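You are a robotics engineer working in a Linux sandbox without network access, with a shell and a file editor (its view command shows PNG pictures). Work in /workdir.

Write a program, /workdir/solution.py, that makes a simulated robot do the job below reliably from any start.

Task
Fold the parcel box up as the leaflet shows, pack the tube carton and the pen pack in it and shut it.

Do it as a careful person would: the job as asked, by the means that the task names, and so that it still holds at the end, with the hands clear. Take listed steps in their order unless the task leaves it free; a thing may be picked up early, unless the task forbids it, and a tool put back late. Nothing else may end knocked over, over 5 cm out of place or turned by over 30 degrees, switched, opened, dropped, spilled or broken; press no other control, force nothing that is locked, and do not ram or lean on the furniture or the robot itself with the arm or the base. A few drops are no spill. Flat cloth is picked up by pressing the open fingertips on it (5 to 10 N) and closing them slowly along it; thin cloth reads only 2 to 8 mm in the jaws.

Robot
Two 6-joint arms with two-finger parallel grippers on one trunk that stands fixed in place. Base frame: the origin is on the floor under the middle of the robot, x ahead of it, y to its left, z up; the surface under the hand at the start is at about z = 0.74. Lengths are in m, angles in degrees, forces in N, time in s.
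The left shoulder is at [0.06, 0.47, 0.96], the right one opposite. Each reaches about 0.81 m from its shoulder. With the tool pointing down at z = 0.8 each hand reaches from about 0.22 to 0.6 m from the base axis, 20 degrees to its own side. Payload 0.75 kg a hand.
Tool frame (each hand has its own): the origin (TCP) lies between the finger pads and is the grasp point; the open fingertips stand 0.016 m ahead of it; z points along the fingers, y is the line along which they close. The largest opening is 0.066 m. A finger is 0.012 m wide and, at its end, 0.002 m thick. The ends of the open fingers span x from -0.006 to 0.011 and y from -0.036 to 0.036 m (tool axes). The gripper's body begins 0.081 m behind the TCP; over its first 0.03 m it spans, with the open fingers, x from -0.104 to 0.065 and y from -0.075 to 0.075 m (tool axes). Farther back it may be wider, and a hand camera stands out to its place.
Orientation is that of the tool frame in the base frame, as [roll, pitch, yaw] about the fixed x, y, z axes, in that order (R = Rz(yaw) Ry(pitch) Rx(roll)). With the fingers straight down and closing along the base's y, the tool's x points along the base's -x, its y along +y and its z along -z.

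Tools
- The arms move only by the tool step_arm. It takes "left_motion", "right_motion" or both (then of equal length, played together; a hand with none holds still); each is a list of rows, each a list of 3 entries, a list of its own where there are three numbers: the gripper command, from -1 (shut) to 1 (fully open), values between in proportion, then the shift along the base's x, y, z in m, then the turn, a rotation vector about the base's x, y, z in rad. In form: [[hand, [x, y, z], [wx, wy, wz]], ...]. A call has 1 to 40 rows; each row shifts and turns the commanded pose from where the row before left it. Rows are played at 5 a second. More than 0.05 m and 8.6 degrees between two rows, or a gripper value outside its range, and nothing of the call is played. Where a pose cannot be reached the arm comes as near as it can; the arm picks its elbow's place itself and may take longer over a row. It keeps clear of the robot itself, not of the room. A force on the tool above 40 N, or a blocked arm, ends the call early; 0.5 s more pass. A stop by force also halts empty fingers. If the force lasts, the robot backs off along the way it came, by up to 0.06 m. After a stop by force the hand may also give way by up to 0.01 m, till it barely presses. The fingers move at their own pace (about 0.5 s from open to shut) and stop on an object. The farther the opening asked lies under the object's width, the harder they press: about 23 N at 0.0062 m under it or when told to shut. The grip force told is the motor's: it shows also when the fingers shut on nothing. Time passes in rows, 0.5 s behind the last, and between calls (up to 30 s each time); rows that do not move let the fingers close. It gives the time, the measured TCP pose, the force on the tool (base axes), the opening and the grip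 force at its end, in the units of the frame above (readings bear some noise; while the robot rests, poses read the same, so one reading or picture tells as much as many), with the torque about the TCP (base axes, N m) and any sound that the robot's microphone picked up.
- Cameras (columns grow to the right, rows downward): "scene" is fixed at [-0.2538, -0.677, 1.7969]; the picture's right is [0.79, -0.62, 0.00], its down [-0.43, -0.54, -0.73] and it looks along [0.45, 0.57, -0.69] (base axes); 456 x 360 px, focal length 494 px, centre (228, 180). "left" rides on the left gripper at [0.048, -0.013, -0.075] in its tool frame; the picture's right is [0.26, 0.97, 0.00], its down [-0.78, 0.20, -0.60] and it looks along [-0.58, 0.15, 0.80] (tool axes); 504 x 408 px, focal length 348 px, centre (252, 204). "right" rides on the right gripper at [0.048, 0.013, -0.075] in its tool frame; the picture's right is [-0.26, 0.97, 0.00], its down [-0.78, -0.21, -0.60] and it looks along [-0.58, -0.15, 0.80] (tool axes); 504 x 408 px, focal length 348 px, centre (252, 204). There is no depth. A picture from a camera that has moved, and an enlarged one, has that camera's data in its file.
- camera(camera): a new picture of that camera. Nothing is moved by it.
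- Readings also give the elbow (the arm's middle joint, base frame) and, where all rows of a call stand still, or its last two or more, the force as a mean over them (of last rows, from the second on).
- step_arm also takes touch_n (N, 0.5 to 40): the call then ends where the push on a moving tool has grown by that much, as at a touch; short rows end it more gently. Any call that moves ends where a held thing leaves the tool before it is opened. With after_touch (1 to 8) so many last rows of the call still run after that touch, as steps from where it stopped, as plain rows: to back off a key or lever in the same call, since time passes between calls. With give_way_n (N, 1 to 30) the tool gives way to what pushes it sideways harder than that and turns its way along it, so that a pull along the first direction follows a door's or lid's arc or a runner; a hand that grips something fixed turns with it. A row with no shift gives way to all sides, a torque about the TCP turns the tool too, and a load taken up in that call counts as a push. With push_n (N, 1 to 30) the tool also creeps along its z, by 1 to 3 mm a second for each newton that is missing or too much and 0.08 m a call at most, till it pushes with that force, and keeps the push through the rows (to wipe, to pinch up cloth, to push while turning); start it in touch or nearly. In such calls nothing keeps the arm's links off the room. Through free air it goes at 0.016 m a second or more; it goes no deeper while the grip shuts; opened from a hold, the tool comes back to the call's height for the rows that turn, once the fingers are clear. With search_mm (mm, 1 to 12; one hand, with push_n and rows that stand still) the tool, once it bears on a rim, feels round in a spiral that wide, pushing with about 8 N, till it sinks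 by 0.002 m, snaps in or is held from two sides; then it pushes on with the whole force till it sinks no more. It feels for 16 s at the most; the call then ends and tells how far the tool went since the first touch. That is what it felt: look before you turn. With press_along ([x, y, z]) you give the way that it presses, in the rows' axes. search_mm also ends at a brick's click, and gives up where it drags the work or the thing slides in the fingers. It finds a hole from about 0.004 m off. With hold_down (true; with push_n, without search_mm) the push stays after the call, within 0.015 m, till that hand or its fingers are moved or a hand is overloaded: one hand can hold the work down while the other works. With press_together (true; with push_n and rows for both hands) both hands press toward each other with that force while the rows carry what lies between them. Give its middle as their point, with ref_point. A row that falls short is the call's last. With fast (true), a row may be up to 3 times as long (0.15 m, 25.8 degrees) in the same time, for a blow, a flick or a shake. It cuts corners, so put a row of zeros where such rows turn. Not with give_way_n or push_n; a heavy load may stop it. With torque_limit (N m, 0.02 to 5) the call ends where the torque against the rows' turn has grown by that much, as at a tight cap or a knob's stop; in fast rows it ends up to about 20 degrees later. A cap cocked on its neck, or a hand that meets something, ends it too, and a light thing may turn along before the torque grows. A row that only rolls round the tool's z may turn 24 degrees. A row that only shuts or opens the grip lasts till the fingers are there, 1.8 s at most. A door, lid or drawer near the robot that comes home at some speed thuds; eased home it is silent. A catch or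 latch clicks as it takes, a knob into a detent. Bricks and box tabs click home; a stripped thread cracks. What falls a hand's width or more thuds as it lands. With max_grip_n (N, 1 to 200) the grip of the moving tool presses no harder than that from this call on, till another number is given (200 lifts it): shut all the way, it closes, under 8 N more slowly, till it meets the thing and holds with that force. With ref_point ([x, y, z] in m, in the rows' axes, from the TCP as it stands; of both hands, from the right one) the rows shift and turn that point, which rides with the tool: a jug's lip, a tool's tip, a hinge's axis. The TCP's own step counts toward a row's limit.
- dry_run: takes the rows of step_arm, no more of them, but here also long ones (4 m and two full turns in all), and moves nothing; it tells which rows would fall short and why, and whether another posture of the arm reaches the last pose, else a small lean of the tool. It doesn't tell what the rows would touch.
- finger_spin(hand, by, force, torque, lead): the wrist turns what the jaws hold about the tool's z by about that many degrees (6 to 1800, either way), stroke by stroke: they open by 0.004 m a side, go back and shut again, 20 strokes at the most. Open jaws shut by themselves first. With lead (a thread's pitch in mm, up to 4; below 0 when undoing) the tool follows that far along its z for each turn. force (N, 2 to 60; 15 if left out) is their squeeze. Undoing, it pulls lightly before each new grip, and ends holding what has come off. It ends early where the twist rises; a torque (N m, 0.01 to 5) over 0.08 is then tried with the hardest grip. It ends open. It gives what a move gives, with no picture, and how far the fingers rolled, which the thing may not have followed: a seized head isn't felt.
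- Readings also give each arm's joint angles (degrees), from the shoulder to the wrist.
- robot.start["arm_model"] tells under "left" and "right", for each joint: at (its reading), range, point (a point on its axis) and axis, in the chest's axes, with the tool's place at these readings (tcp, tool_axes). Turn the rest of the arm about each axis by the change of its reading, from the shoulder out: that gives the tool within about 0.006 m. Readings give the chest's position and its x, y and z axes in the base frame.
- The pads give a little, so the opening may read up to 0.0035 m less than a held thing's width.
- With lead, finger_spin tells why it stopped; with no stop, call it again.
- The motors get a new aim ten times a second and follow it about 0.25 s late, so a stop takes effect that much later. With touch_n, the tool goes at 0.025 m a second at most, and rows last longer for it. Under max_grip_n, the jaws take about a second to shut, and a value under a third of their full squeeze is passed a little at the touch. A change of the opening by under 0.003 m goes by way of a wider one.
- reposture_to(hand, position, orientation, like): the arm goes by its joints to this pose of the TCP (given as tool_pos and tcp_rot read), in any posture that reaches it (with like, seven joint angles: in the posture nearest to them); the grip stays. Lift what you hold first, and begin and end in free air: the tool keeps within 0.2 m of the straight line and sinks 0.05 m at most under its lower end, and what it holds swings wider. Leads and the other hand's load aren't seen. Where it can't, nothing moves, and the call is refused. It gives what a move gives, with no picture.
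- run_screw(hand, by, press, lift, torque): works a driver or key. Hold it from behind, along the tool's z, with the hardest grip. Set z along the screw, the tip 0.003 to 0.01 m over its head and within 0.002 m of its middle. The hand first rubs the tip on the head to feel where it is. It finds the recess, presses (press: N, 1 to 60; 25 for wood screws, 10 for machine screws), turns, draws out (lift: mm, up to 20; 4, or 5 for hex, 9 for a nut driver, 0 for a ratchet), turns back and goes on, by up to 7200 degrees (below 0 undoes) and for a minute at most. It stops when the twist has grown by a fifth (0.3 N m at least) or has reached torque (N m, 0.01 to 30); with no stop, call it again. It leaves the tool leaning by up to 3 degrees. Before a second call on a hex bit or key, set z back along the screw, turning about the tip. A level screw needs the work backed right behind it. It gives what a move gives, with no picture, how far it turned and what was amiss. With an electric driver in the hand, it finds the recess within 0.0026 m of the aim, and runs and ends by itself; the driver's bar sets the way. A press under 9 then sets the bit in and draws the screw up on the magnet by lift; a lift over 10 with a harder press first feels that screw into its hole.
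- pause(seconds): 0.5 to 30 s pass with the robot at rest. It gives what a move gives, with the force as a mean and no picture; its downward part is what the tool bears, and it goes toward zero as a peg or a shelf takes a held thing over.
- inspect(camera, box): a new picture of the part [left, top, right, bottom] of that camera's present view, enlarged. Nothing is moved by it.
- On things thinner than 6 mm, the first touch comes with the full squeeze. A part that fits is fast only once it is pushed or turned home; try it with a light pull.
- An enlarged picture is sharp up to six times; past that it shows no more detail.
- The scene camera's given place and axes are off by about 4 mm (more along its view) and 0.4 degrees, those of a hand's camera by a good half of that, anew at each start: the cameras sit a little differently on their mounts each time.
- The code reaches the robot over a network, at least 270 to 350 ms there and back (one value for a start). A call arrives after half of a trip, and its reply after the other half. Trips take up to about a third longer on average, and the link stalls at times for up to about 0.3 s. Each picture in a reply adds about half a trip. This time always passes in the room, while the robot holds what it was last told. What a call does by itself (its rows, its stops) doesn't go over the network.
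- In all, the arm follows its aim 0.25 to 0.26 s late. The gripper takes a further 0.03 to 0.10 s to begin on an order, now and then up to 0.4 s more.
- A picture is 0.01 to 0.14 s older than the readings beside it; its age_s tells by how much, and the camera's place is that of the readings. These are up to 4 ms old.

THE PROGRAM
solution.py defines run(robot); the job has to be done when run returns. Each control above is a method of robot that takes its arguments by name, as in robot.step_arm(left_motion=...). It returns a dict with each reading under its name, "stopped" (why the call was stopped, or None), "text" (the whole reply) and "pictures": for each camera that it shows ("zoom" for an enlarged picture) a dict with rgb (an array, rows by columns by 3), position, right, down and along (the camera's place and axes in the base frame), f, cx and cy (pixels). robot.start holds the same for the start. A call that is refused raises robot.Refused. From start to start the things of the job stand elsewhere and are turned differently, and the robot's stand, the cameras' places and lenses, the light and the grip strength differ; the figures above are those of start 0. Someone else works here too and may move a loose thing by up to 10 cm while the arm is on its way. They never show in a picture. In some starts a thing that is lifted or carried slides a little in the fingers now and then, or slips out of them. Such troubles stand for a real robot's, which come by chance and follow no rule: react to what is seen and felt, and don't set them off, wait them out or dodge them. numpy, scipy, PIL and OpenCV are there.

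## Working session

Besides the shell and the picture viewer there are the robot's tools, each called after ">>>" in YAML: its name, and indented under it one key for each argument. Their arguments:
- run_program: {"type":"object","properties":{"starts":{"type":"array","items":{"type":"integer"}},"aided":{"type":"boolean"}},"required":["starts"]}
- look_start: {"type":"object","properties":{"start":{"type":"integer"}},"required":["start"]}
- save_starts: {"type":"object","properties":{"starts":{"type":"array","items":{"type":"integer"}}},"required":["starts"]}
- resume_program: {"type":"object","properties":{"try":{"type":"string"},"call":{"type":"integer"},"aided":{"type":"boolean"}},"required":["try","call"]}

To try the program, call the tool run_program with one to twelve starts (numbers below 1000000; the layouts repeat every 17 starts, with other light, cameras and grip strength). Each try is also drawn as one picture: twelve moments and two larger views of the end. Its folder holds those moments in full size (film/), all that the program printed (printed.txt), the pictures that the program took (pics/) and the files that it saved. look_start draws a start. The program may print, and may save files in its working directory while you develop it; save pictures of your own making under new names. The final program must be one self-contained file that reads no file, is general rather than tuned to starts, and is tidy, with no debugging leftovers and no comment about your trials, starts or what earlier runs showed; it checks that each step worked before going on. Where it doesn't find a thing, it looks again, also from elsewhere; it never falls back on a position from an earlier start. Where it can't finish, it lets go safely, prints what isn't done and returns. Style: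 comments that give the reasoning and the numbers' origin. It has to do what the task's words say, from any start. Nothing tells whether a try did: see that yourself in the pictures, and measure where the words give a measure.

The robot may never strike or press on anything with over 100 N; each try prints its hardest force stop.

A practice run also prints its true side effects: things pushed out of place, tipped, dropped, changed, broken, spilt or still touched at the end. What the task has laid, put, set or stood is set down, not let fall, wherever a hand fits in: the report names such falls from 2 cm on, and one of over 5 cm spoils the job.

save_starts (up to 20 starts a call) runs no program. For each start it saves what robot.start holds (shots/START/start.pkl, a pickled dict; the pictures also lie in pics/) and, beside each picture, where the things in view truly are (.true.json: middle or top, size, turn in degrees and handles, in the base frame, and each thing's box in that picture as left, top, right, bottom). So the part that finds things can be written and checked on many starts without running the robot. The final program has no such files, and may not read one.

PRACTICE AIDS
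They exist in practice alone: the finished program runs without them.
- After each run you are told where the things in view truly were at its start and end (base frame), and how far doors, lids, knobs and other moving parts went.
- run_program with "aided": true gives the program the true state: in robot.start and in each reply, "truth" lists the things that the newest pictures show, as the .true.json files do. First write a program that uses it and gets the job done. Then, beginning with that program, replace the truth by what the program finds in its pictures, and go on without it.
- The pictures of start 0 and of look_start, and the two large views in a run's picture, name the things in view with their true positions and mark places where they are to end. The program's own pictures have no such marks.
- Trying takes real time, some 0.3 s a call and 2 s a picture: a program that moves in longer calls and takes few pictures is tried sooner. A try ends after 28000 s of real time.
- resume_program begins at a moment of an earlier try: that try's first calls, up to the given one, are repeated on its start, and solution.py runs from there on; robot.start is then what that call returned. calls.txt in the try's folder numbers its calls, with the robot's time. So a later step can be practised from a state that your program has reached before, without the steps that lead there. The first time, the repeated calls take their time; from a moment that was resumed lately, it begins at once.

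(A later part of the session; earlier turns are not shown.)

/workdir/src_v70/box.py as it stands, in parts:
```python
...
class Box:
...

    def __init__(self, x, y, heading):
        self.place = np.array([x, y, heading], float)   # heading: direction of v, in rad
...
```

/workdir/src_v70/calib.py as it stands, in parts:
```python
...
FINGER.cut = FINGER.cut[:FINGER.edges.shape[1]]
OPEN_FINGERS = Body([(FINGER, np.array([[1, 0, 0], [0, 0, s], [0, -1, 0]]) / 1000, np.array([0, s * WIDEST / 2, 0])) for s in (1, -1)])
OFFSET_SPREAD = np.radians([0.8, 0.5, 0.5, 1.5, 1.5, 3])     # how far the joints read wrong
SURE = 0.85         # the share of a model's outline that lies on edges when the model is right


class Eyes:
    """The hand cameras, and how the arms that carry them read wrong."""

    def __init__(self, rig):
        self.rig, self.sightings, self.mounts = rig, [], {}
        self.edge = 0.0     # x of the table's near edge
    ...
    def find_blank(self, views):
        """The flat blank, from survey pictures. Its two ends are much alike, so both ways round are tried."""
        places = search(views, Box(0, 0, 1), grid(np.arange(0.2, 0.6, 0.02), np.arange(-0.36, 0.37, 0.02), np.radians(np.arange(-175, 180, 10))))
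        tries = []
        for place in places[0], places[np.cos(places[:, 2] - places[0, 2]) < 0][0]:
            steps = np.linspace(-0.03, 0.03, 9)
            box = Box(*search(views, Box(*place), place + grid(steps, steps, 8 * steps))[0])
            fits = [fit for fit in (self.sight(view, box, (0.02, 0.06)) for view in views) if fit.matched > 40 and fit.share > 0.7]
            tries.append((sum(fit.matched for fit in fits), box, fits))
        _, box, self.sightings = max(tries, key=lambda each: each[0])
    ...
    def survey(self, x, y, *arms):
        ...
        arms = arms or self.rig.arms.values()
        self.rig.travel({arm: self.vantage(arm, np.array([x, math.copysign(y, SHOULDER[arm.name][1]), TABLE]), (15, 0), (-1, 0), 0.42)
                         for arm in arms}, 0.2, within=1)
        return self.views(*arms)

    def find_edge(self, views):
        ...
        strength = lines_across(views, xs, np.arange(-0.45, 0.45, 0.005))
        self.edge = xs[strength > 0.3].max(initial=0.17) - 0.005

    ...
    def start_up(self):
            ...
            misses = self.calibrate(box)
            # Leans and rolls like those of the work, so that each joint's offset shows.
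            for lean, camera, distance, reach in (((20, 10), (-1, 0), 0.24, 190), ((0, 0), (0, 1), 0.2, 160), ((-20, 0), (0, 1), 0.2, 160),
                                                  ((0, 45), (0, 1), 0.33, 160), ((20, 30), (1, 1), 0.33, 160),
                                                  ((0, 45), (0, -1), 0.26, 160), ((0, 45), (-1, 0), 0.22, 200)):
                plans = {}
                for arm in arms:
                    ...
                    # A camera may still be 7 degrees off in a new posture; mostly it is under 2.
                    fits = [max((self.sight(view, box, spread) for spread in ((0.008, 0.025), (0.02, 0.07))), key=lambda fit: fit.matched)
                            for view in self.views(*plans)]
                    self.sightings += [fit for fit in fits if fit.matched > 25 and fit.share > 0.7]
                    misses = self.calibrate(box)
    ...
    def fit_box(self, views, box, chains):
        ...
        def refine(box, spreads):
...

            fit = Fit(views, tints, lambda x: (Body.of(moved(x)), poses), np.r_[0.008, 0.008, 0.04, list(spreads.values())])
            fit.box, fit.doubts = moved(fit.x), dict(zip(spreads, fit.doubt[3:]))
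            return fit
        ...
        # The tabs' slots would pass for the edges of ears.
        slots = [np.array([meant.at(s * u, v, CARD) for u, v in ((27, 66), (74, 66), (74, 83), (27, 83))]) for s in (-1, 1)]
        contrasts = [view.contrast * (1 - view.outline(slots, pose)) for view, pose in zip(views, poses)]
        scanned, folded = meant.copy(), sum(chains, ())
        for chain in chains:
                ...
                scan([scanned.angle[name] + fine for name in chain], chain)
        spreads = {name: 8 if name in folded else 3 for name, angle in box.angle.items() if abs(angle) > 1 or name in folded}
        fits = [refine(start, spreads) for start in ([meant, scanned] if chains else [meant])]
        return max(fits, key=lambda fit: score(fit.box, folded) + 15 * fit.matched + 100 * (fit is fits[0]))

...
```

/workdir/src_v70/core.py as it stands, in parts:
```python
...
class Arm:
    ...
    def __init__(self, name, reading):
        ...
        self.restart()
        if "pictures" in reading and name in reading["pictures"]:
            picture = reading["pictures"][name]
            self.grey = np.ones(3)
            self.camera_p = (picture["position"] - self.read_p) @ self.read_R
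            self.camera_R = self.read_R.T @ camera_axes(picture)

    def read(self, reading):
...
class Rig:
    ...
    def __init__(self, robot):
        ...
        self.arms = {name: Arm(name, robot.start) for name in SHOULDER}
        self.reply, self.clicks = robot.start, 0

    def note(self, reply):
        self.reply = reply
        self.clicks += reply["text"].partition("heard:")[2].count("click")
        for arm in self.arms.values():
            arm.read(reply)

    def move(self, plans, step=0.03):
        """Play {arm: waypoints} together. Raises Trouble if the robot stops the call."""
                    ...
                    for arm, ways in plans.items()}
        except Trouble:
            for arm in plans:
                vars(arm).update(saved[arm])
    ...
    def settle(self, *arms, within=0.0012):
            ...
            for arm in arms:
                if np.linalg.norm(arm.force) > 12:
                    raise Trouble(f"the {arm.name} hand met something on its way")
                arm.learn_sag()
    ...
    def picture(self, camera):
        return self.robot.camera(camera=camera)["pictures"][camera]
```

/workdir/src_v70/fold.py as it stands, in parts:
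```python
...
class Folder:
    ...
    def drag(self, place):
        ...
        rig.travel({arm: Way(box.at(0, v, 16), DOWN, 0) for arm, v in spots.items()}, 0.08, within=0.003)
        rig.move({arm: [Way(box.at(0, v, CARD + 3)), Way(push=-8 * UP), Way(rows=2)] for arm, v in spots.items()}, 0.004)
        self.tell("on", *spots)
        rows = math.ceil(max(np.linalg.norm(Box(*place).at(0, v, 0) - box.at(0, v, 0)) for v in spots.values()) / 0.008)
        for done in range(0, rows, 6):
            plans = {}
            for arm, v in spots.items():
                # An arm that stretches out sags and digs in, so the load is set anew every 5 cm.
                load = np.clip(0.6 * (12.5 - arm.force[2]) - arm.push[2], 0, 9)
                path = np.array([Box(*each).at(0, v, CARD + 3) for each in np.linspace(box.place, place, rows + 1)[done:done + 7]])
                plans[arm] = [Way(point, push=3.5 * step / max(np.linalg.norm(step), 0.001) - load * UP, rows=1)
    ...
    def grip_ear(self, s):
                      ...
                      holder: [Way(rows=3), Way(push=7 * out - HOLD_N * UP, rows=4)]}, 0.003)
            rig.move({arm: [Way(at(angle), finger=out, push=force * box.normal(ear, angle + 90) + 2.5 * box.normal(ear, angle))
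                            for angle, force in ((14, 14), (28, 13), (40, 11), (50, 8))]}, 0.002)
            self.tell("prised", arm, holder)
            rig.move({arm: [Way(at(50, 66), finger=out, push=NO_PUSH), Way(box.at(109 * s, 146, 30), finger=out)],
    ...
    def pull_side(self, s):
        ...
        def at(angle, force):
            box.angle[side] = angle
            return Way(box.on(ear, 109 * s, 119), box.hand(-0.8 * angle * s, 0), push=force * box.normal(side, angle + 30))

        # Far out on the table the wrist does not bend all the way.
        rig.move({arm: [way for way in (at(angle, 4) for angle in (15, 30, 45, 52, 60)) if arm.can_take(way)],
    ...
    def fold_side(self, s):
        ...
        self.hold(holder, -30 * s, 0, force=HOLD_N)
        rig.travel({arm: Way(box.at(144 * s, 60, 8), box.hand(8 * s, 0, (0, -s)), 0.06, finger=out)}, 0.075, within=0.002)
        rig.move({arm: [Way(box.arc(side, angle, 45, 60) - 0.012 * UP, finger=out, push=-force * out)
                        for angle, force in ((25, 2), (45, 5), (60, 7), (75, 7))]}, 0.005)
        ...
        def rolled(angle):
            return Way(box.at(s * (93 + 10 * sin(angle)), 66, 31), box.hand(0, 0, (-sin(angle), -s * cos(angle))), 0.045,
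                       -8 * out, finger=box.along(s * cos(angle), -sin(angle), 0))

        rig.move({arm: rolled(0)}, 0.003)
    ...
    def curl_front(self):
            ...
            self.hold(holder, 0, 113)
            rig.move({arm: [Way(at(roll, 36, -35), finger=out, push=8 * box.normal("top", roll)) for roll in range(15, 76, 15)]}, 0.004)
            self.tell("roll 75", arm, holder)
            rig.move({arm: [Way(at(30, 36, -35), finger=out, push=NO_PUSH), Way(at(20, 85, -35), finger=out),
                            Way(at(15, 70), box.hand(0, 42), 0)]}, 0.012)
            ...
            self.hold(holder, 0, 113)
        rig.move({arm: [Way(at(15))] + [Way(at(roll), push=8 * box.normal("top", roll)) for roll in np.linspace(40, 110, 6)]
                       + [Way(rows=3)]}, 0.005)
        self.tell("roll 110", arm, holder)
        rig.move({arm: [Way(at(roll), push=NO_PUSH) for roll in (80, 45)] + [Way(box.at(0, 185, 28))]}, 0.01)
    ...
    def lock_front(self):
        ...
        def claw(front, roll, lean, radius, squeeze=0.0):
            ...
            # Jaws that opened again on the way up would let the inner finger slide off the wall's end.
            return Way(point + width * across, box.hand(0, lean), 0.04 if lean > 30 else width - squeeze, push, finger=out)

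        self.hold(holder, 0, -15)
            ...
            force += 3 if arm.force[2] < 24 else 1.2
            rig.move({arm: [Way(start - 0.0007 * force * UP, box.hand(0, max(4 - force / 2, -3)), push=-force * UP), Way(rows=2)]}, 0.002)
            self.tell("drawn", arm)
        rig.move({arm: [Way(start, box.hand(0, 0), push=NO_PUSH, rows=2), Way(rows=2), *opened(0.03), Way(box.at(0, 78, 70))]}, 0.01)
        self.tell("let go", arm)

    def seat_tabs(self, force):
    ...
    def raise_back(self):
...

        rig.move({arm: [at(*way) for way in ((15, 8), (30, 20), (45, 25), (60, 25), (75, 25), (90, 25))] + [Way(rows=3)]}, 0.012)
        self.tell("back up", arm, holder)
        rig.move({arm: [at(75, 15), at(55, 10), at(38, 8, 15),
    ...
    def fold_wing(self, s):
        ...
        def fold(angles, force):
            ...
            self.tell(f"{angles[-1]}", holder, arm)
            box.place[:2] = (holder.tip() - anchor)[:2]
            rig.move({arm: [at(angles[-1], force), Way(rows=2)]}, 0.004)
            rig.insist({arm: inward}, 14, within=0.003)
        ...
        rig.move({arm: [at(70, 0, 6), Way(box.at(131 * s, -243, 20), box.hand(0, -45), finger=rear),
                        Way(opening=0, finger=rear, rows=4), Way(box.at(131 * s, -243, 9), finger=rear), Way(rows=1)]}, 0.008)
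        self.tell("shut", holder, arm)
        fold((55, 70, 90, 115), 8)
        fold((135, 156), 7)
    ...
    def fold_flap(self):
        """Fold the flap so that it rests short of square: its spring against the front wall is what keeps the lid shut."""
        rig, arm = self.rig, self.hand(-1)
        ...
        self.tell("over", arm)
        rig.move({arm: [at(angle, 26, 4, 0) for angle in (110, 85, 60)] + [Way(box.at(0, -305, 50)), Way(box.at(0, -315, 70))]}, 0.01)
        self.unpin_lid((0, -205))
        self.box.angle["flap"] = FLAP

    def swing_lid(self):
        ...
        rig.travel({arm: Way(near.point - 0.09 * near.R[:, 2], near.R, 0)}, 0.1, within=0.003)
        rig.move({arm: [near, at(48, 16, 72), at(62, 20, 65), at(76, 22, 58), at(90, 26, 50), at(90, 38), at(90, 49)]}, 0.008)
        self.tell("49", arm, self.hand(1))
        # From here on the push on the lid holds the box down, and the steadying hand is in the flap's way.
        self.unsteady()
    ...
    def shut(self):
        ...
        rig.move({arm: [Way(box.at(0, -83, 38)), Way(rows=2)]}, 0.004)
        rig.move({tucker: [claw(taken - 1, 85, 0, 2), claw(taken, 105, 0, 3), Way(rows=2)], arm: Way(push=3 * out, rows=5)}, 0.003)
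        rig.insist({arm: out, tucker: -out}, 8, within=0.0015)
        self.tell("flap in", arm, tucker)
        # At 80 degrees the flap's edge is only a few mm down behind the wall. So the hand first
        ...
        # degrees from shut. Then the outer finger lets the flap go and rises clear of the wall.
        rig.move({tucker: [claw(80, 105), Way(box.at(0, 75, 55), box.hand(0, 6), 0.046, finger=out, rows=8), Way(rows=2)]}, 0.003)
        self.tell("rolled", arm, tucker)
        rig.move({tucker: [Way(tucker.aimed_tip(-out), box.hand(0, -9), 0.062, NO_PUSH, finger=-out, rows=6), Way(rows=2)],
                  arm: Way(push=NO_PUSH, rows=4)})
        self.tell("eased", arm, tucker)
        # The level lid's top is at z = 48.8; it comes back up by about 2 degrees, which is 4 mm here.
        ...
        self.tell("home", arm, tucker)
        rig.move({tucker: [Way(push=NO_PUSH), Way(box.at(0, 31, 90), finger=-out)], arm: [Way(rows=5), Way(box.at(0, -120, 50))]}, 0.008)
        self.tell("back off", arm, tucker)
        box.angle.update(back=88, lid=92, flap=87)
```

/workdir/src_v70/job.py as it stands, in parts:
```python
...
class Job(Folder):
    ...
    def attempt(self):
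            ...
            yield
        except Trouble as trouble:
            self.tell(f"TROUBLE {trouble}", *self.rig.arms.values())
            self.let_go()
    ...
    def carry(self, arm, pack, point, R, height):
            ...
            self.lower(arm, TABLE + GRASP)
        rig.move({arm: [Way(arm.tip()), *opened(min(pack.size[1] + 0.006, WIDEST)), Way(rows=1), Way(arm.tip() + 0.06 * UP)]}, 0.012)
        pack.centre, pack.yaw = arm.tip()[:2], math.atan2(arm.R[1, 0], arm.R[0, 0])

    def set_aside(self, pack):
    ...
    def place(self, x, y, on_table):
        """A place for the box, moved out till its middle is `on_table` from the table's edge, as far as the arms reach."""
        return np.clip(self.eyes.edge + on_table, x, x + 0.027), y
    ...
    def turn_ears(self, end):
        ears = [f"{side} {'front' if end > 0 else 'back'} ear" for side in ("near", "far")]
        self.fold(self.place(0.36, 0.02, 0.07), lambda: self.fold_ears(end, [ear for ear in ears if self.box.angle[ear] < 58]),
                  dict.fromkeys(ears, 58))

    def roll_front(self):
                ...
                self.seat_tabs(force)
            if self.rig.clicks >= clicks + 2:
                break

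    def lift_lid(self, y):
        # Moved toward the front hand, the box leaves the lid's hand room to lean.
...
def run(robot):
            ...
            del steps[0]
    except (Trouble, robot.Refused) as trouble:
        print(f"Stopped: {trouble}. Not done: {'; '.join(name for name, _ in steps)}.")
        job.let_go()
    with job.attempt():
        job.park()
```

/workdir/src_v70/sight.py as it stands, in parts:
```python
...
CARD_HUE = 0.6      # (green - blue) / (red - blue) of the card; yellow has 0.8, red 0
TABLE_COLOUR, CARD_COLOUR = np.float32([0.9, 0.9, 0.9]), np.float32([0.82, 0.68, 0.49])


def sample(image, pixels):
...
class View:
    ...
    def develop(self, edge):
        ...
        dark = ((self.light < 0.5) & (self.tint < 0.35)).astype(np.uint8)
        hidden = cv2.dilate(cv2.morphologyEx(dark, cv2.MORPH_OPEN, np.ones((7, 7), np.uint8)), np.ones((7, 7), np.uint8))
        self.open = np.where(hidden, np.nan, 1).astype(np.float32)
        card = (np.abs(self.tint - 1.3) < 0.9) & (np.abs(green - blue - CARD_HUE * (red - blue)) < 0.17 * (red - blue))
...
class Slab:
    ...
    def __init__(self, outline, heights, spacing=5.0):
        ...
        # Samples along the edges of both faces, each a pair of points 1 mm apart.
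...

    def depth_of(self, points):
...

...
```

```bash
cd /workdir; cat > dev/ed71.py <<'EOF'
from ed import sub
C,B,S,K,F,J=('src/%s.py'%n for n in 'core box sight calib fold job'.split())
# ---- core
sub(C,'''        if "pictures" in reading and name in reading["pictures"]:
            picture = reading["pictures"][name]
            self.grey = np.ones(3)
            self.camera_p = (picture["position"] - self.read_p) @ self.read_R
            self.camera_R = self.read_R.T @ camera_axes(picture)
''','''        self.grey = np.ones(3)      # the colour cast of this hand's camera
        if "pictures" not in reading: return  # dev
        picture = reading["pictures"][name]
        self.camera_p = (picture["position"] - self.read_p) @ self.read_R
        self.camera_R = self.read_R.T @ camera_axes(picture)
''')
sub(C,'''        self.reply, self.clicks = robot.start, 0

    def note(self, reply):
        self.reply = reply
        self.clicks += reply["text"].partition("heard:")[2].count("click")
''','''        self.reply, self.clicks = robot.start, 0

    def listen(self, reply):
        self.clicks += reply["text"].partition("heard:")[2].count("click")

    def note(self, reply):
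        self.reply = reply
        self.listen(reply)
''')
sub(C,'''        return self.robot.camera(camera=camera)["pictures"][camera]

''','''        reply = self.robot.camera(camera=camera)
        self.listen(reply)
        return reply["pictures"][camera]


''')
sub(C,'''                if np.linalg.norm(arm.force) > 12:
''','''                if np.linalg.norm(arm.force) > 12:      # the joints' friction reads less in free air
''')
# ---- sight
sub(S,'''        hidden = cv2.dilate(cv2.morphologyEx(dark, cv2.MORPH_OPEN, np.ones((7, 7), np.uint8)), np.ones((7, 7), np.uint8))
''','''        hidden = cv2.dilate(cv2.morphologyEx(dark, cv2.MORPH_OPEN, BRUSH), BRUSH)
''')
sub(S,'''TABLE_COLOUR, CARD_COLOUR = np.float32([0.9, 0.9, 0.9]), np.float32([0.82, 0.68, 0.49])
''','''TABLE_COLOUR, CARD_COLOUR = np.float32([0.9, 0.9, 0.9]), np.float32([0.82, 0.68, 0.49])
BRUSH = np.ones((7, 7), np.uint8)
''')
sub(S,'''        self.edges = np.stack([self.corners[:, i, None] + sides[:, i, None] * ((k + 0.5) / count + np.c_[[0, 1]] / length)
                               for i, length in enumerate(lengths)
                               for count in [int(length / spacing + 0.2)] for k in range(count)], 1)
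        self.cut = np.zeros(self.edges.shape[1], bool)
''','''        samples = []
        for i, length in enumerate(lengths):
            count = int(length / spacing + 0.2)
            samples += [self.corners[:, i, None] + sides[:, i, None] * ((k + 0.5) / count + np.c_[[0, 1]] / length)
                        for k in range(count)]
        self.edges = np.stack(samples, 1)
        self.cut = np.zeros(len(samples), bool)     # which of them lie on a cut edge rather than a crease
''')
sub(S,'''    _slab.cut = np.all([other.depth_of(_slab.edges[0, :, 0]) < -0.3 for other in SLABS.values() if other is not _slab], 0)
''','''    _slab.cut = np.all([other.depth_of(_slab.edges[0, :, 0]) < -0.3
                        for other in SLABS.values() if other is not _slab], 0)
''')
sub(S,'''            matches = [find_edges(view, pose, body, feature, reach) for view, pose, feature in zip(views, poses, features)]
''','''            matches = [find_edges(view, pose, body, feature, reach)
                       for view, pose, feature in zip(views, poses, features)]
''')
sub(S,'''    rim = max(cv2.findContours(cv2.dilate(shadow, np.ones((7, 7), np.uint8)), cv2.RETR_EXTERNAL, cv2.CHAIN_APPROX_NONE)[0], key=len)[::4, 0]
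''','''    rim = max(cv2.findContours(cv2.dilate(shadow, BRUSH), cv2.RETR_EXTERNAL, cv2.CHAIN_APPROX_NONE)[0], key=len)[::4, 0]
''')
sub(S,'''        there = (points @ Box(0, 0, heading).axes.T)[None] + np.c_[places[rows, :2], np.full(rows.sum(), TABLE)][:, None]
''','''        there = points @ Box(0, 0, heading).axes.T + np.c_[places[rows, :2], np.full(rows.sum(), TABLE)][:, None]
''')
sub(S,'''"""The pack from above on a plain ground, at `step` metres a pixel, and a mask of it with 10 mm of the ground."""''',
'''"""The pack from above on a plain ground, at `step` metres a pixel, and a mask that is 10 mm wider."""''')
sub(S,'''        xs, ys = (middle + step * np.arange(-n - rim, n + rim + 1) for middle, n in zip(centre, (np.array(reach) / step).astype(int)))
''','''        xs, ys = (middle + step * np.arange(-n - rim, n + rim + 1)
                  for middle, n in zip(centre, (np.array(reach) / step).astype(int)))
''')
sub(S,'''        image = (sum(np.nan_to_num(rgb * clear[..., None]) for rgb, clear in layers) + 0.01 * ground) / (seen[..., None] + 0.01)
''','''        total = sum(np.nan_to_num(rgb * clear[..., None]) for rgb, clear in layers)
        image = (total + 0.01 * ground) / (seen[..., None] + 0.01)      # what no picture shows counts as ground
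''')
sub(S,'''        self.score, centre, yaw = self.match(views, centre, (0.008, 0.008), yaw + np.radians(np.arange(-8, 9)), 0.0008, in_box)
        found = self.score > 0.46       # other things score up to 0.4, a pack under glare from 0.5 on
''','''        score, centre, yaw = self.match(views, centre, (0.008, 0.008), yaw + np.radians(range(-8, 9)), 0.0008, in_box)
        self.score = score  # dev
        found = score > 0.46        # between what other things score (0.4) and a pack under glare (0.5)
''')
sub(S,'''                 [((17, 64, 6.5, 13), (0.3, 0.25, 0.25)), ((17, 64, -3.2, 3.2), yellow), ((17, 64, -13, -6.5), (0.55, 0.6, 1.2)),
                  ((-62, -7, 0, 8), (1.25, 0.75, 0.7)), ((-62, 5, -12, -8), (1.22, 0.55, 0.5))])]
''','''                 [((17, 64, 6.5, 13), (0.3, 0.25, 0.25)), ((17, 64, -3.2, 3.2), yellow),
                  ((17, 64, -13, -6.5), (0.55, 0.6, 1.2)), ((-62, -7, 0, 8), (1.25, 0.75, 0.7)),
                  ((-62, 5, -12, -8), (1.22, 0.55, 0.5))])]
''')
# ---- calib
sub(K,'''OPEN_FINGERS = Body([(FINGER, np.array([[1, 0, 0], [0, 0, s], [0, -1, 0]]) / 1000, np.array([0, s * WIDEST / 2, 0])) for s in (1, -1)])
''','''OPEN_FINGERS = Body([(FINGER, np.array([[1, 0, 0], [0, 0, s], [0, -1, 0]]) / 1000, np.array([0, s * WIDEST / 2, 0]))
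                     for s in (1, -1)])
''')
sub(K,'''SURE = 0.85         # the share of a model's outline that lies on edges when the model is right
''','''SURE = 0.85         # the share of a model's outline that lies on edges when the model is right
PLATFORM = 0.17     # up to this x, the robot's own platform hides the floor
# Pictures for the calibration, with leans and rolls like those of the work, so that each joint's offset
# shows: the hand's lean, the side of its camera, the distance, and how far from the blank's middle it looks.
CALIBRATION = (((20, 10), (-1, 0), 0.24, 190), ((0, 0), (0, 1), 0.2, 160), ((-20, 0), (0, 1), 0.2, 160),
               ((0, 45), (0, 1), 0.33, 160), ((20, 30), (1, 1), 0.33, 160), ((0, 45), (0, -1), 0.26, 160),
               ((0, 45), (-1, 0), 0.22, 200))
''')
sub(K,'initial=0.17','initial=PLATFORM')
sub(K,'''        places = search(views, Box(0, 0, 1), grid(np.arange(0.2, 0.6, 0.02), np.arange(-0.36, 0.37, 0.02), np.radians(np.arange(-175, 180, 10))))
        tries = []
''','''        anywhere = grid(np.arange(0.2, 0.6, 0.02), np.arange(-0.36, 0.37, 0.02), np.radians(np.arange(-175, 180, 10)))
        places, tries = search(views, Box(0, 0, 1), anywhere), []
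''')
sub(K,'''            fits = [fit for fit in (self.sight(view, box, (0.02, 0.06)) for view in views) if fit.matched > 40 and fit.share > 0.7]
''','''            fits = [self.sight(view, box, (0.02, 0.06)) for view in views]
            fits = [fit for fit in fits if fit.matched > 40 and fit.share > 0.7]
''')
sub(K,'''        self.rig.travel({arm: self.vantage(arm, np.array([x, math.copysign(y, SHOULDER[arm.name][1]), TABLE]), (15, 0), (-1, 0), 0.42)
                         for arm in arms}, 0.2, within=1)
''','''        aims = {arm: np.array([x, math.copysign(y, SHOULDER[arm.name][1]), TABLE]) for arm in arms}
        self.rig.travel({arm: self.vantage(arm, aims[arm], (15, 0), (-1, 0), 0.42) for arm in arms}, 0.2, within=1)
''')
sub(K,'''            # Leans and rolls like those of the work, so that each joint's offset shows.
            for lean, camera, distance, reach in (((20, 10), (-1, 0), 0.24, 190), ((0, 0), (0, 1), 0.2, 160), ((-20, 0), (0, 1), 0.2, 160),
                                                  ((0, 45), (0, 1), 0.33, 160), ((20, 30), (1, 1), 0.33, 160),
                                                  ((0, 45), (0, -1), 0.26, 160), ((0, 45), (-1, 0), 0.22, 200)):
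''','''            for lean, camera, distance, reach in CALIBRATION:
''')
sub(K,'''                    fits = [max((self.sight(view, box, spread) for spread in ((0.008, 0.025), (0.02, 0.07))), key=lambda fit: fit.matched)
                            for view in self.views(*plans)]
''','''                    fits = [max((self.sight(view, box, spread) for spread in ((0.008, 0.025), (0.02, 0.07))),
                                key=lambda fit: fit.matched) for view in self.views(*plans)]
''')
sub(K,'''            fit = Fit(views, tints, lambda x: (Body.of(moved(x)), poses), np.r_[0.008, 0.008, 0.04, list(spreads.values())])
''','''            spread = np.r_[0.008, 0.008, 0.04, list(spreads.values())]
            fit = Fit(views, tints, lambda x: (Body.of(moved(x)), poses), spread)
''')
sub(K,'''        slots = [np.array([meant.at(s * u, v, CARD) for u, v in ((27, 66), (74, 66), (74, 83), (27, 83))]) for s in (-1, 1)]
''','''        slots = [np.array([meant.at(s * u, v, CARD) for u, v in ((27, 66), (74, 66), (74, 83), (27, 83))])
                 for s in (-1, 1)]
''')
sub(K,'''        spreads = {name: 8 if name in folded else 3 for name, angle in box.angle.items() if abs(angle) > 1 or name in folded}
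''','''        spreads = {name: 8 if name in folded else 3
                   for name, angle in box.angle.items() if abs(angle) > 1 or name in folded}
''')
# ---- fold
sub(F,'''        rig.move({arm: [Way(box.at(0, v, CARD + 3)), Way(push=-8 * UP), Way(rows=2)] for arm, v in spots.items()}, 0.004)
''','''        rig.move({arm: [Way(box.at(0, v, CARD + 3)), Way(push=-8 * UP), Way(rows=2)]
                  for arm, v in spots.items()}, 0.004)
''')
sub(F,'''        for done in range(0, rows, 6):
''','''        places = np.linspace(box.place, place, rows + 1)
        for done in range(0, rows, 3):
''')
sub(F,'so the load is set anew every 5 cm.','so the load is set anew every 24 mm.')
sub(F,'''np.linspace(box.place, place, rows + 1)[done:done + 7]])''','''places[done:done + 4]])''')
sub(F,'''            rig.move({arm: [Way(at(angle), finger=out, push=force * box.normal(ear, angle + 90) + 2.5 * box.normal(ear, angle))
''','''            rig.move({arm: [Way(at(angle), finger=out,
                                push=force * box.normal(ear, angle + 90) + 2.5 * box.normal(ear, angle))
''')
sub(F,'''            return Way(box.on(ear, 109 * s, 119), box.hand(-0.8 * angle * s, 0), push=force * box.normal(side, angle + 30))
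''','''            return Way(box.on(ear, 109 * s, 119), box.hand(-0.8 * angle * s, 0),
                       push=force * box.normal(side, angle + 30))
''')
sub(F,'''        rig.travel({arm: Way(box.at(144 * s, 60, 8), box.hand(8 * s, 0, (0, -s)), 0.06, finger=out)}, 0.075, within=0.002)
''','''        beside = Way(box.at(144 * s, 60, 8), box.hand(8 * s, 0, (0, -s)), 0.06, finger=out)
        rig.travel({arm: beside}, 0.075, within=0.002)
''')
sub(F,'''            return Way(box.at(s * (93 + 10 * sin(angle)), 66, 31), box.hand(0, 0, (-sin(angle), -s * cos(angle))), 0.045,
                       -8 * out, finger=box.along(s * cos(angle), -sin(angle), 0))
''','''            return Way(box.at(s * (93 + 10 * sin(angle)), 66, 31), box.hand(0, 0, (-sin(angle), -s * cos(angle))),
                       0.045, -8 * out, finger=box.along(s * cos(angle), -sin(angle), 0))
''')
sub(F,'''            rig.move({arm: [Way(at(roll, 36, -35), finger=out, push=8 * box.normal("top", roll)) for roll in range(15, 76, 15)]}, 0.004)
''','''            rig.move({arm: [Way(at(roll, 36, -35), finger=out, push=8 * box.normal("top", roll))
                            for roll in range(15, 76, 15)]}, 0.004)
''')
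sub(F,'''        rig.move({arm: [Way(at(15))] + [Way(at(roll), push=8 * box.normal("top", roll)) for roll in np.linspace(40, 110, 6)]
                       + [Way(rows=3)]}, 0.005)
''','''        over = [Way(at(roll), push=8 * box.normal("top", roll)) for roll in np.linspace(40, 110, 6)]
        rig.move({arm: [Way(at(15)), *over, Way(rows=3)]}, 0.005)
''')
sub(F,'''            return Way(point + width * across, box.hand(0, lean), 0.04 if lean > 30 else width - squeeze, push, finger=out)
''','''            opening = 0.04 if lean > 30 else width - squeeze
            return Way(point + width * across, box.hand(0, lean), opening, push, finger=out)
''')
sub(F,'''            rig.move({arm: [Way(start - 0.0007 * force * UP, box.hand(0, max(4 - force / 2, -3)), push=-force * UP), Way(rows=2)]}, 0.002)
''','''            lower = Way(start - 0.0007 * force * UP, box.hand(0, max(4 - force / 2, -3)), push=-force * UP)
            rig.move({arm: [lower, Way(rows=2)]}, 0.002)
''')
sub(F,'''        rig.move({arm: [Way(start, box.hand(0, 0), push=NO_PUSH, rows=2), Way(rows=2), *opened(0.03), Way(box.at(0, 78, 70))]}, 0.01)
''','''        rig.move({arm: [Way(start, box.hand(0, 0), push=NO_PUSH, rows=2), Way(rows=2),
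                        *opened(0.03), Way(box.at(0, 78, 70))]}, 0.01)
''')
sub(F,'''        rig.move({arm: [at(*way) for way in ((15, 8), (30, 20), (45, 25), (60, 25), (75, 25), (90, 25))] + [Way(rows=3)]}, 0.012)
''','''        rig.move({arm: [at(15, 8), at(30, 20), *(at(back, 25) for back in (45, 60, 75, 90)), Way(rows=3)]}, 0.012)
''')
sub(F,'''            box.place[:2] = (holder.tip() - anchor)[:2]
''','''            if np.linalg.norm(arm.force) > 28:      # a free wing takes 15 N at most
                raise Trouble(f"the {wing} has caught on the finger")
            box.place[:2] = (holder.tip() - anchor)[:2]
''')
sub(F,'''                        Way(opening=0, finger=rear, rows=4), Way(box.at(131 * s, -243, 9), finger=rear), Way(rows=1)]}, 0.008)
''','''                        Way(opening=0, finger=rear, rows=4), Way(box.at(131 * s, -243, 9), finger=rear),
                        Way(rows=1)]}, 0.008)
''')
sub(F,'''"""Fold the flap so that it rests short of square: its spring against the front wall is what keeps the lid shut."""''',
'''"""Fold the flap so that it rests short of square: its spring against the front wall keeps the lid shut."""''')
sub(F,'''        rig.move({arm: [at(angle, 26, 4, 0) for angle in (110, 85, 60)] + [Way(box.at(0, -305, 50)), Way(box.at(0, -315, 70))]}, 0.01)
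''','''        rig.move({arm: [at(angle, 26, 4, 0) for angle in (110, 85, 60)]
                       + [Way(box.at(0, -305, 50)), Way(box.at(0, -315, 70))]}, 0.01)
''')
sub(F,'''        rig.move({arm: [near, at(48, 16, 72), at(62, 20, 65), at(76, 22, 58), at(90, 26, 50), at(90, 38), at(90, 49)]}, 0.008)
''','''        rig.move({arm: [near, at(48, 16, 72), at(62, 20, 65), at(76, 22, 58),
                        at(90, 26, 50), at(90, 38), at(90, 49)]}, 0.008)
''')
sub(F,'''        rig.move({tucker: [claw(taken - 1, 85, 0, 2), claw(taken, 105, 0, 3), Way(rows=2)], arm: Way(push=3 * out, rows=5)}, 0.003)
''','''        rig.move({tucker: [claw(taken - 1, 85, 0, 2), claw(taken, 105, 0, 3), Way(rows=2)],
                  arm: Way(push=3 * out, rows=5)}, 0.003)
''')
sub(F,'''        rig.move({tucker: [claw(80, 105), Way(box.at(0, 75, 55), box.hand(0, 6), 0.046, finger=out, rows=8), Way(rows=2)]}, 0.003)
''','''        rolled = Way(box.at(0, 75, 55), box.hand(0, 6), 0.046, finger=out, rows=8)
        rig.move({tucker: [claw(80, 105), rolled, Way(rows=2)]}, 0.003)
''')
sub(F,'''        rig.move({tucker: [Way(tucker.aimed_tip(-out), box.hand(0, -9), 0.062, NO_PUSH, finger=-out, rows=6), Way(rows=2)],
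                  arm: Way(push=NO_PUSH, rows=4)})
''','''        eased = Way(tucker.aimed_tip(-out), box.hand(0, -9), 0.062, NO_PUSH, finger=-out, rows=6)
        rig.move({tucker: [eased, Way(rows=2)], arm: Way(push=NO_PUSH, rows=4)})
''')
sub(F,'''        rig.move({tucker: [Way(push=NO_PUSH), Way(box.at(0, 31, 90), finger=-out)], arm: [Way(rows=5), Way(box.at(0, -120, 50))]}, 0.008)
''','''        rig.move({tucker: [Way(push=NO_PUSH), Way(box.at(0, 31, 90), finger=-out)],
                  arm: [Way(rows=5), Way(box.at(0, -120, 50))]}, 0.008)
''')
# ---- job
sub(J,'''        rig.move({arm: [Way(arm.tip()), *opened(min(pack.size[1] + 0.006, WIDEST)), Way(rows=1), Way(arm.tip() + 0.06 * UP)]}, 0.012)
''','''        rig.move({arm: [Way(arm.tip()), *opened(min(pack.size[1] + 0.006, WIDEST)), Way(rows=1),
                        Way(arm.tip() + 0.06 * UP)]}, 0.012)
''')
sub(J,'''"""A place for the box, moved out till its middle is `on_table` from the table's edge, as far as the arms reach."""''',
'''"""A place for the box, moved out till its middle is `on_table` from the table's edge, within reach."""''')
sub(J,'''        self.fold(self.place(0.36, 0.02, 0.07), lambda: self.fold_ears(end, [ear for ear in ears if self.box.angle[ear] < 58]),
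                  dict.fromkeys(ears, 58))
''','''        least = dict.fromkeys(ears, 58)
        self.fold(self.place(0.36, 0.02, 0.07),
                  lambda: self.fold_ears(end, [ear for ear in ears if self.box.angle[ear] < least[ear]]), least)
''')
sub(J,'''            if self.rig.clicks >= clicks + 2:
                break
''','''            if self.rig.clicks >= clicks + 2:
                return
        raise Trouble("the tabs have not clicked home")
''')
sub(J,'''    except (Trouble, robot.Refused) as trouble:
        print(f"Stopped: {trouble}. Not done: {'; '.join(name for name, _ in steps)}.")
        job.let_go()
    with job.attempt():
        job.park()
''','''        print("The box is folded, packed and shut.")
    except Exception as trouble:    # whatever the cause, the hands must not stay on the work
        print(f"Stopped: {trouble}. Not done: {'; '.join(name for name, _ in steps)}.")
        job.let_go()
    with job.attempt():
        job.park()
''')
EOF
cd dev; python3 ed71.py; cd ..
grep -h -E "^[0-9]+ (105|115|156) " runs/06[5-9]_start*/notes.txt runs/070_start*/notes.txt | sed -E 's/.*F\[([^]]*)\] w[0-9.]+$/\1/' | awk '{f=sqrt($1*$1+$2*$2+$3*$3); print int(f/3)*3}' | sort -n | uniq -c
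cat > src/head.py <<'EOF'
"""Fold the parcel box as its leaflet shows, pack the tube carton and the pen pack in it, and shut it.

The hand cameras find the flat blank, and both arms are calibrated on its outline.
Then the leaflet's steps follow: sides up, four ears in, front wall up and rolled
over the ears till its tabs click, back wall up, wings and flap folded, lid shut.
After each step a model of the box is fitted to new pictures. That tells where the
box now lies and whether the step worked; if it did not, the step is done again.

The sizes and colours of the blank, the packs and the fingers were measured in the
cameras' pictures; the forces and the spring-back on the card itself. Places for
the box and leans of the hands follow from the arms' reach and the grippers' bulk.
"""

EOF
cat > mkfinal.py <<'EOF'
import re,ast,sys
parts=[open(f'/workdir/src/{n}.py').read().strip('\n') for n in 'head core box sight calib fold job'.split()]
s=parts[0]+'\n\n'+'\n\n\n'.join(parts[1:])+'\n'
s=s.replace('''        except Trouble as trouble:
            self.tell(''','''        except Trouble:
            self.tell(''')
s='\n'.join(l for l in s.split('\n') if not l.strip().startswith('self.tell(') and not l.rstrip().endswith('# dev'))
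s=re.sub(r'\n{4,}','\n\n\n',s)
open('/workdir/final.py','w').write(s)
t=ast.parse(s)
# lint: long lines, unused locals, unused globals
for i,l in enumerate(s.split('\n'),1):
    if len(l)>120 or l!=l.rstrip(): print('long',i,len(l))
for f in ast.walk(t):
    if isinstance(f,ast.FunctionDef):
        st={n.id for n in ast.walk(f) if isinstance(n,ast.Name) and isinstance(n.ctx,ast.Store)}|{a.arg for a in f.args.args}
        ld={n.id for n in ast.walk(f) if isinstance(n,ast.Name) and isinstance(n.ctx,ast.Load)}
        if st-ld-{'_','self'}: print('unused in',f.name,st-ld-{'_','self'})
names=[n.name for n in ast.walk(t) if isinstance(n,(ast.FunctionDef,ast.ClassDef))]+[n.id for b in t.body if isinstance(b,ast.Assign) for n in ast.walk(b) if isinstance(n,ast.Name) and isinstance(n.ctx,ast.Store)]
used={n.id for n in ast.walk(t) if isinstance(n,ast.Name) and isinstance(n.ctx,ast.Load)}|{n.attr for n in ast.walk(t) if isinstance(n,ast.Attribute) and isinstance(n.ctx,ast.Load)}
print('never used:',sorted(set(names)-used-{'__init__','run'}),{n.attr for n in ast.walk(t) if isinstance(n,ast.Attribute) and isinstance(n.ctx,ast.Store)}-used)
print(len(s.split('\n')),'lines')
EOF
python3 mkfinal.py; grep -n -i -E "tell\(|# dev|truth|start [0-9]|run [0-9]" final.py
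```

```text
      1 0
     96 3
    100 6
     31 9
      6 12
      1 33
      1 36
never used: [] set()
1879 lines
```

```bash
cd /workdir/dev; timeout 500 python3 t.py "[(0.43,0.04,68,0.26,0,0,0),(0.38,-0.1,-100,0.2,0,0,0)]" q 2>&1 | tail -8; cd ..; cp final.py solution.py; python3 -m py_compile solution.py; python3 - <<'EOF'
import pickle,solution as S
st=pickle.load(open('shots/1/start.pkl','rb'))
class R: start=st
r=S.Rig(R()); j=S.Job(r); print(j.steps()[0][0], r.arms['left'].camera_p)
EOF
cp -r src src_v71
```

```text
0.43 0.04 68 0.26 0 0 0
0.38 -0.1 -100 0.2 0 0 0
finding the things [ 0.04726855 -0.01337752 -0.0749723 ]
```

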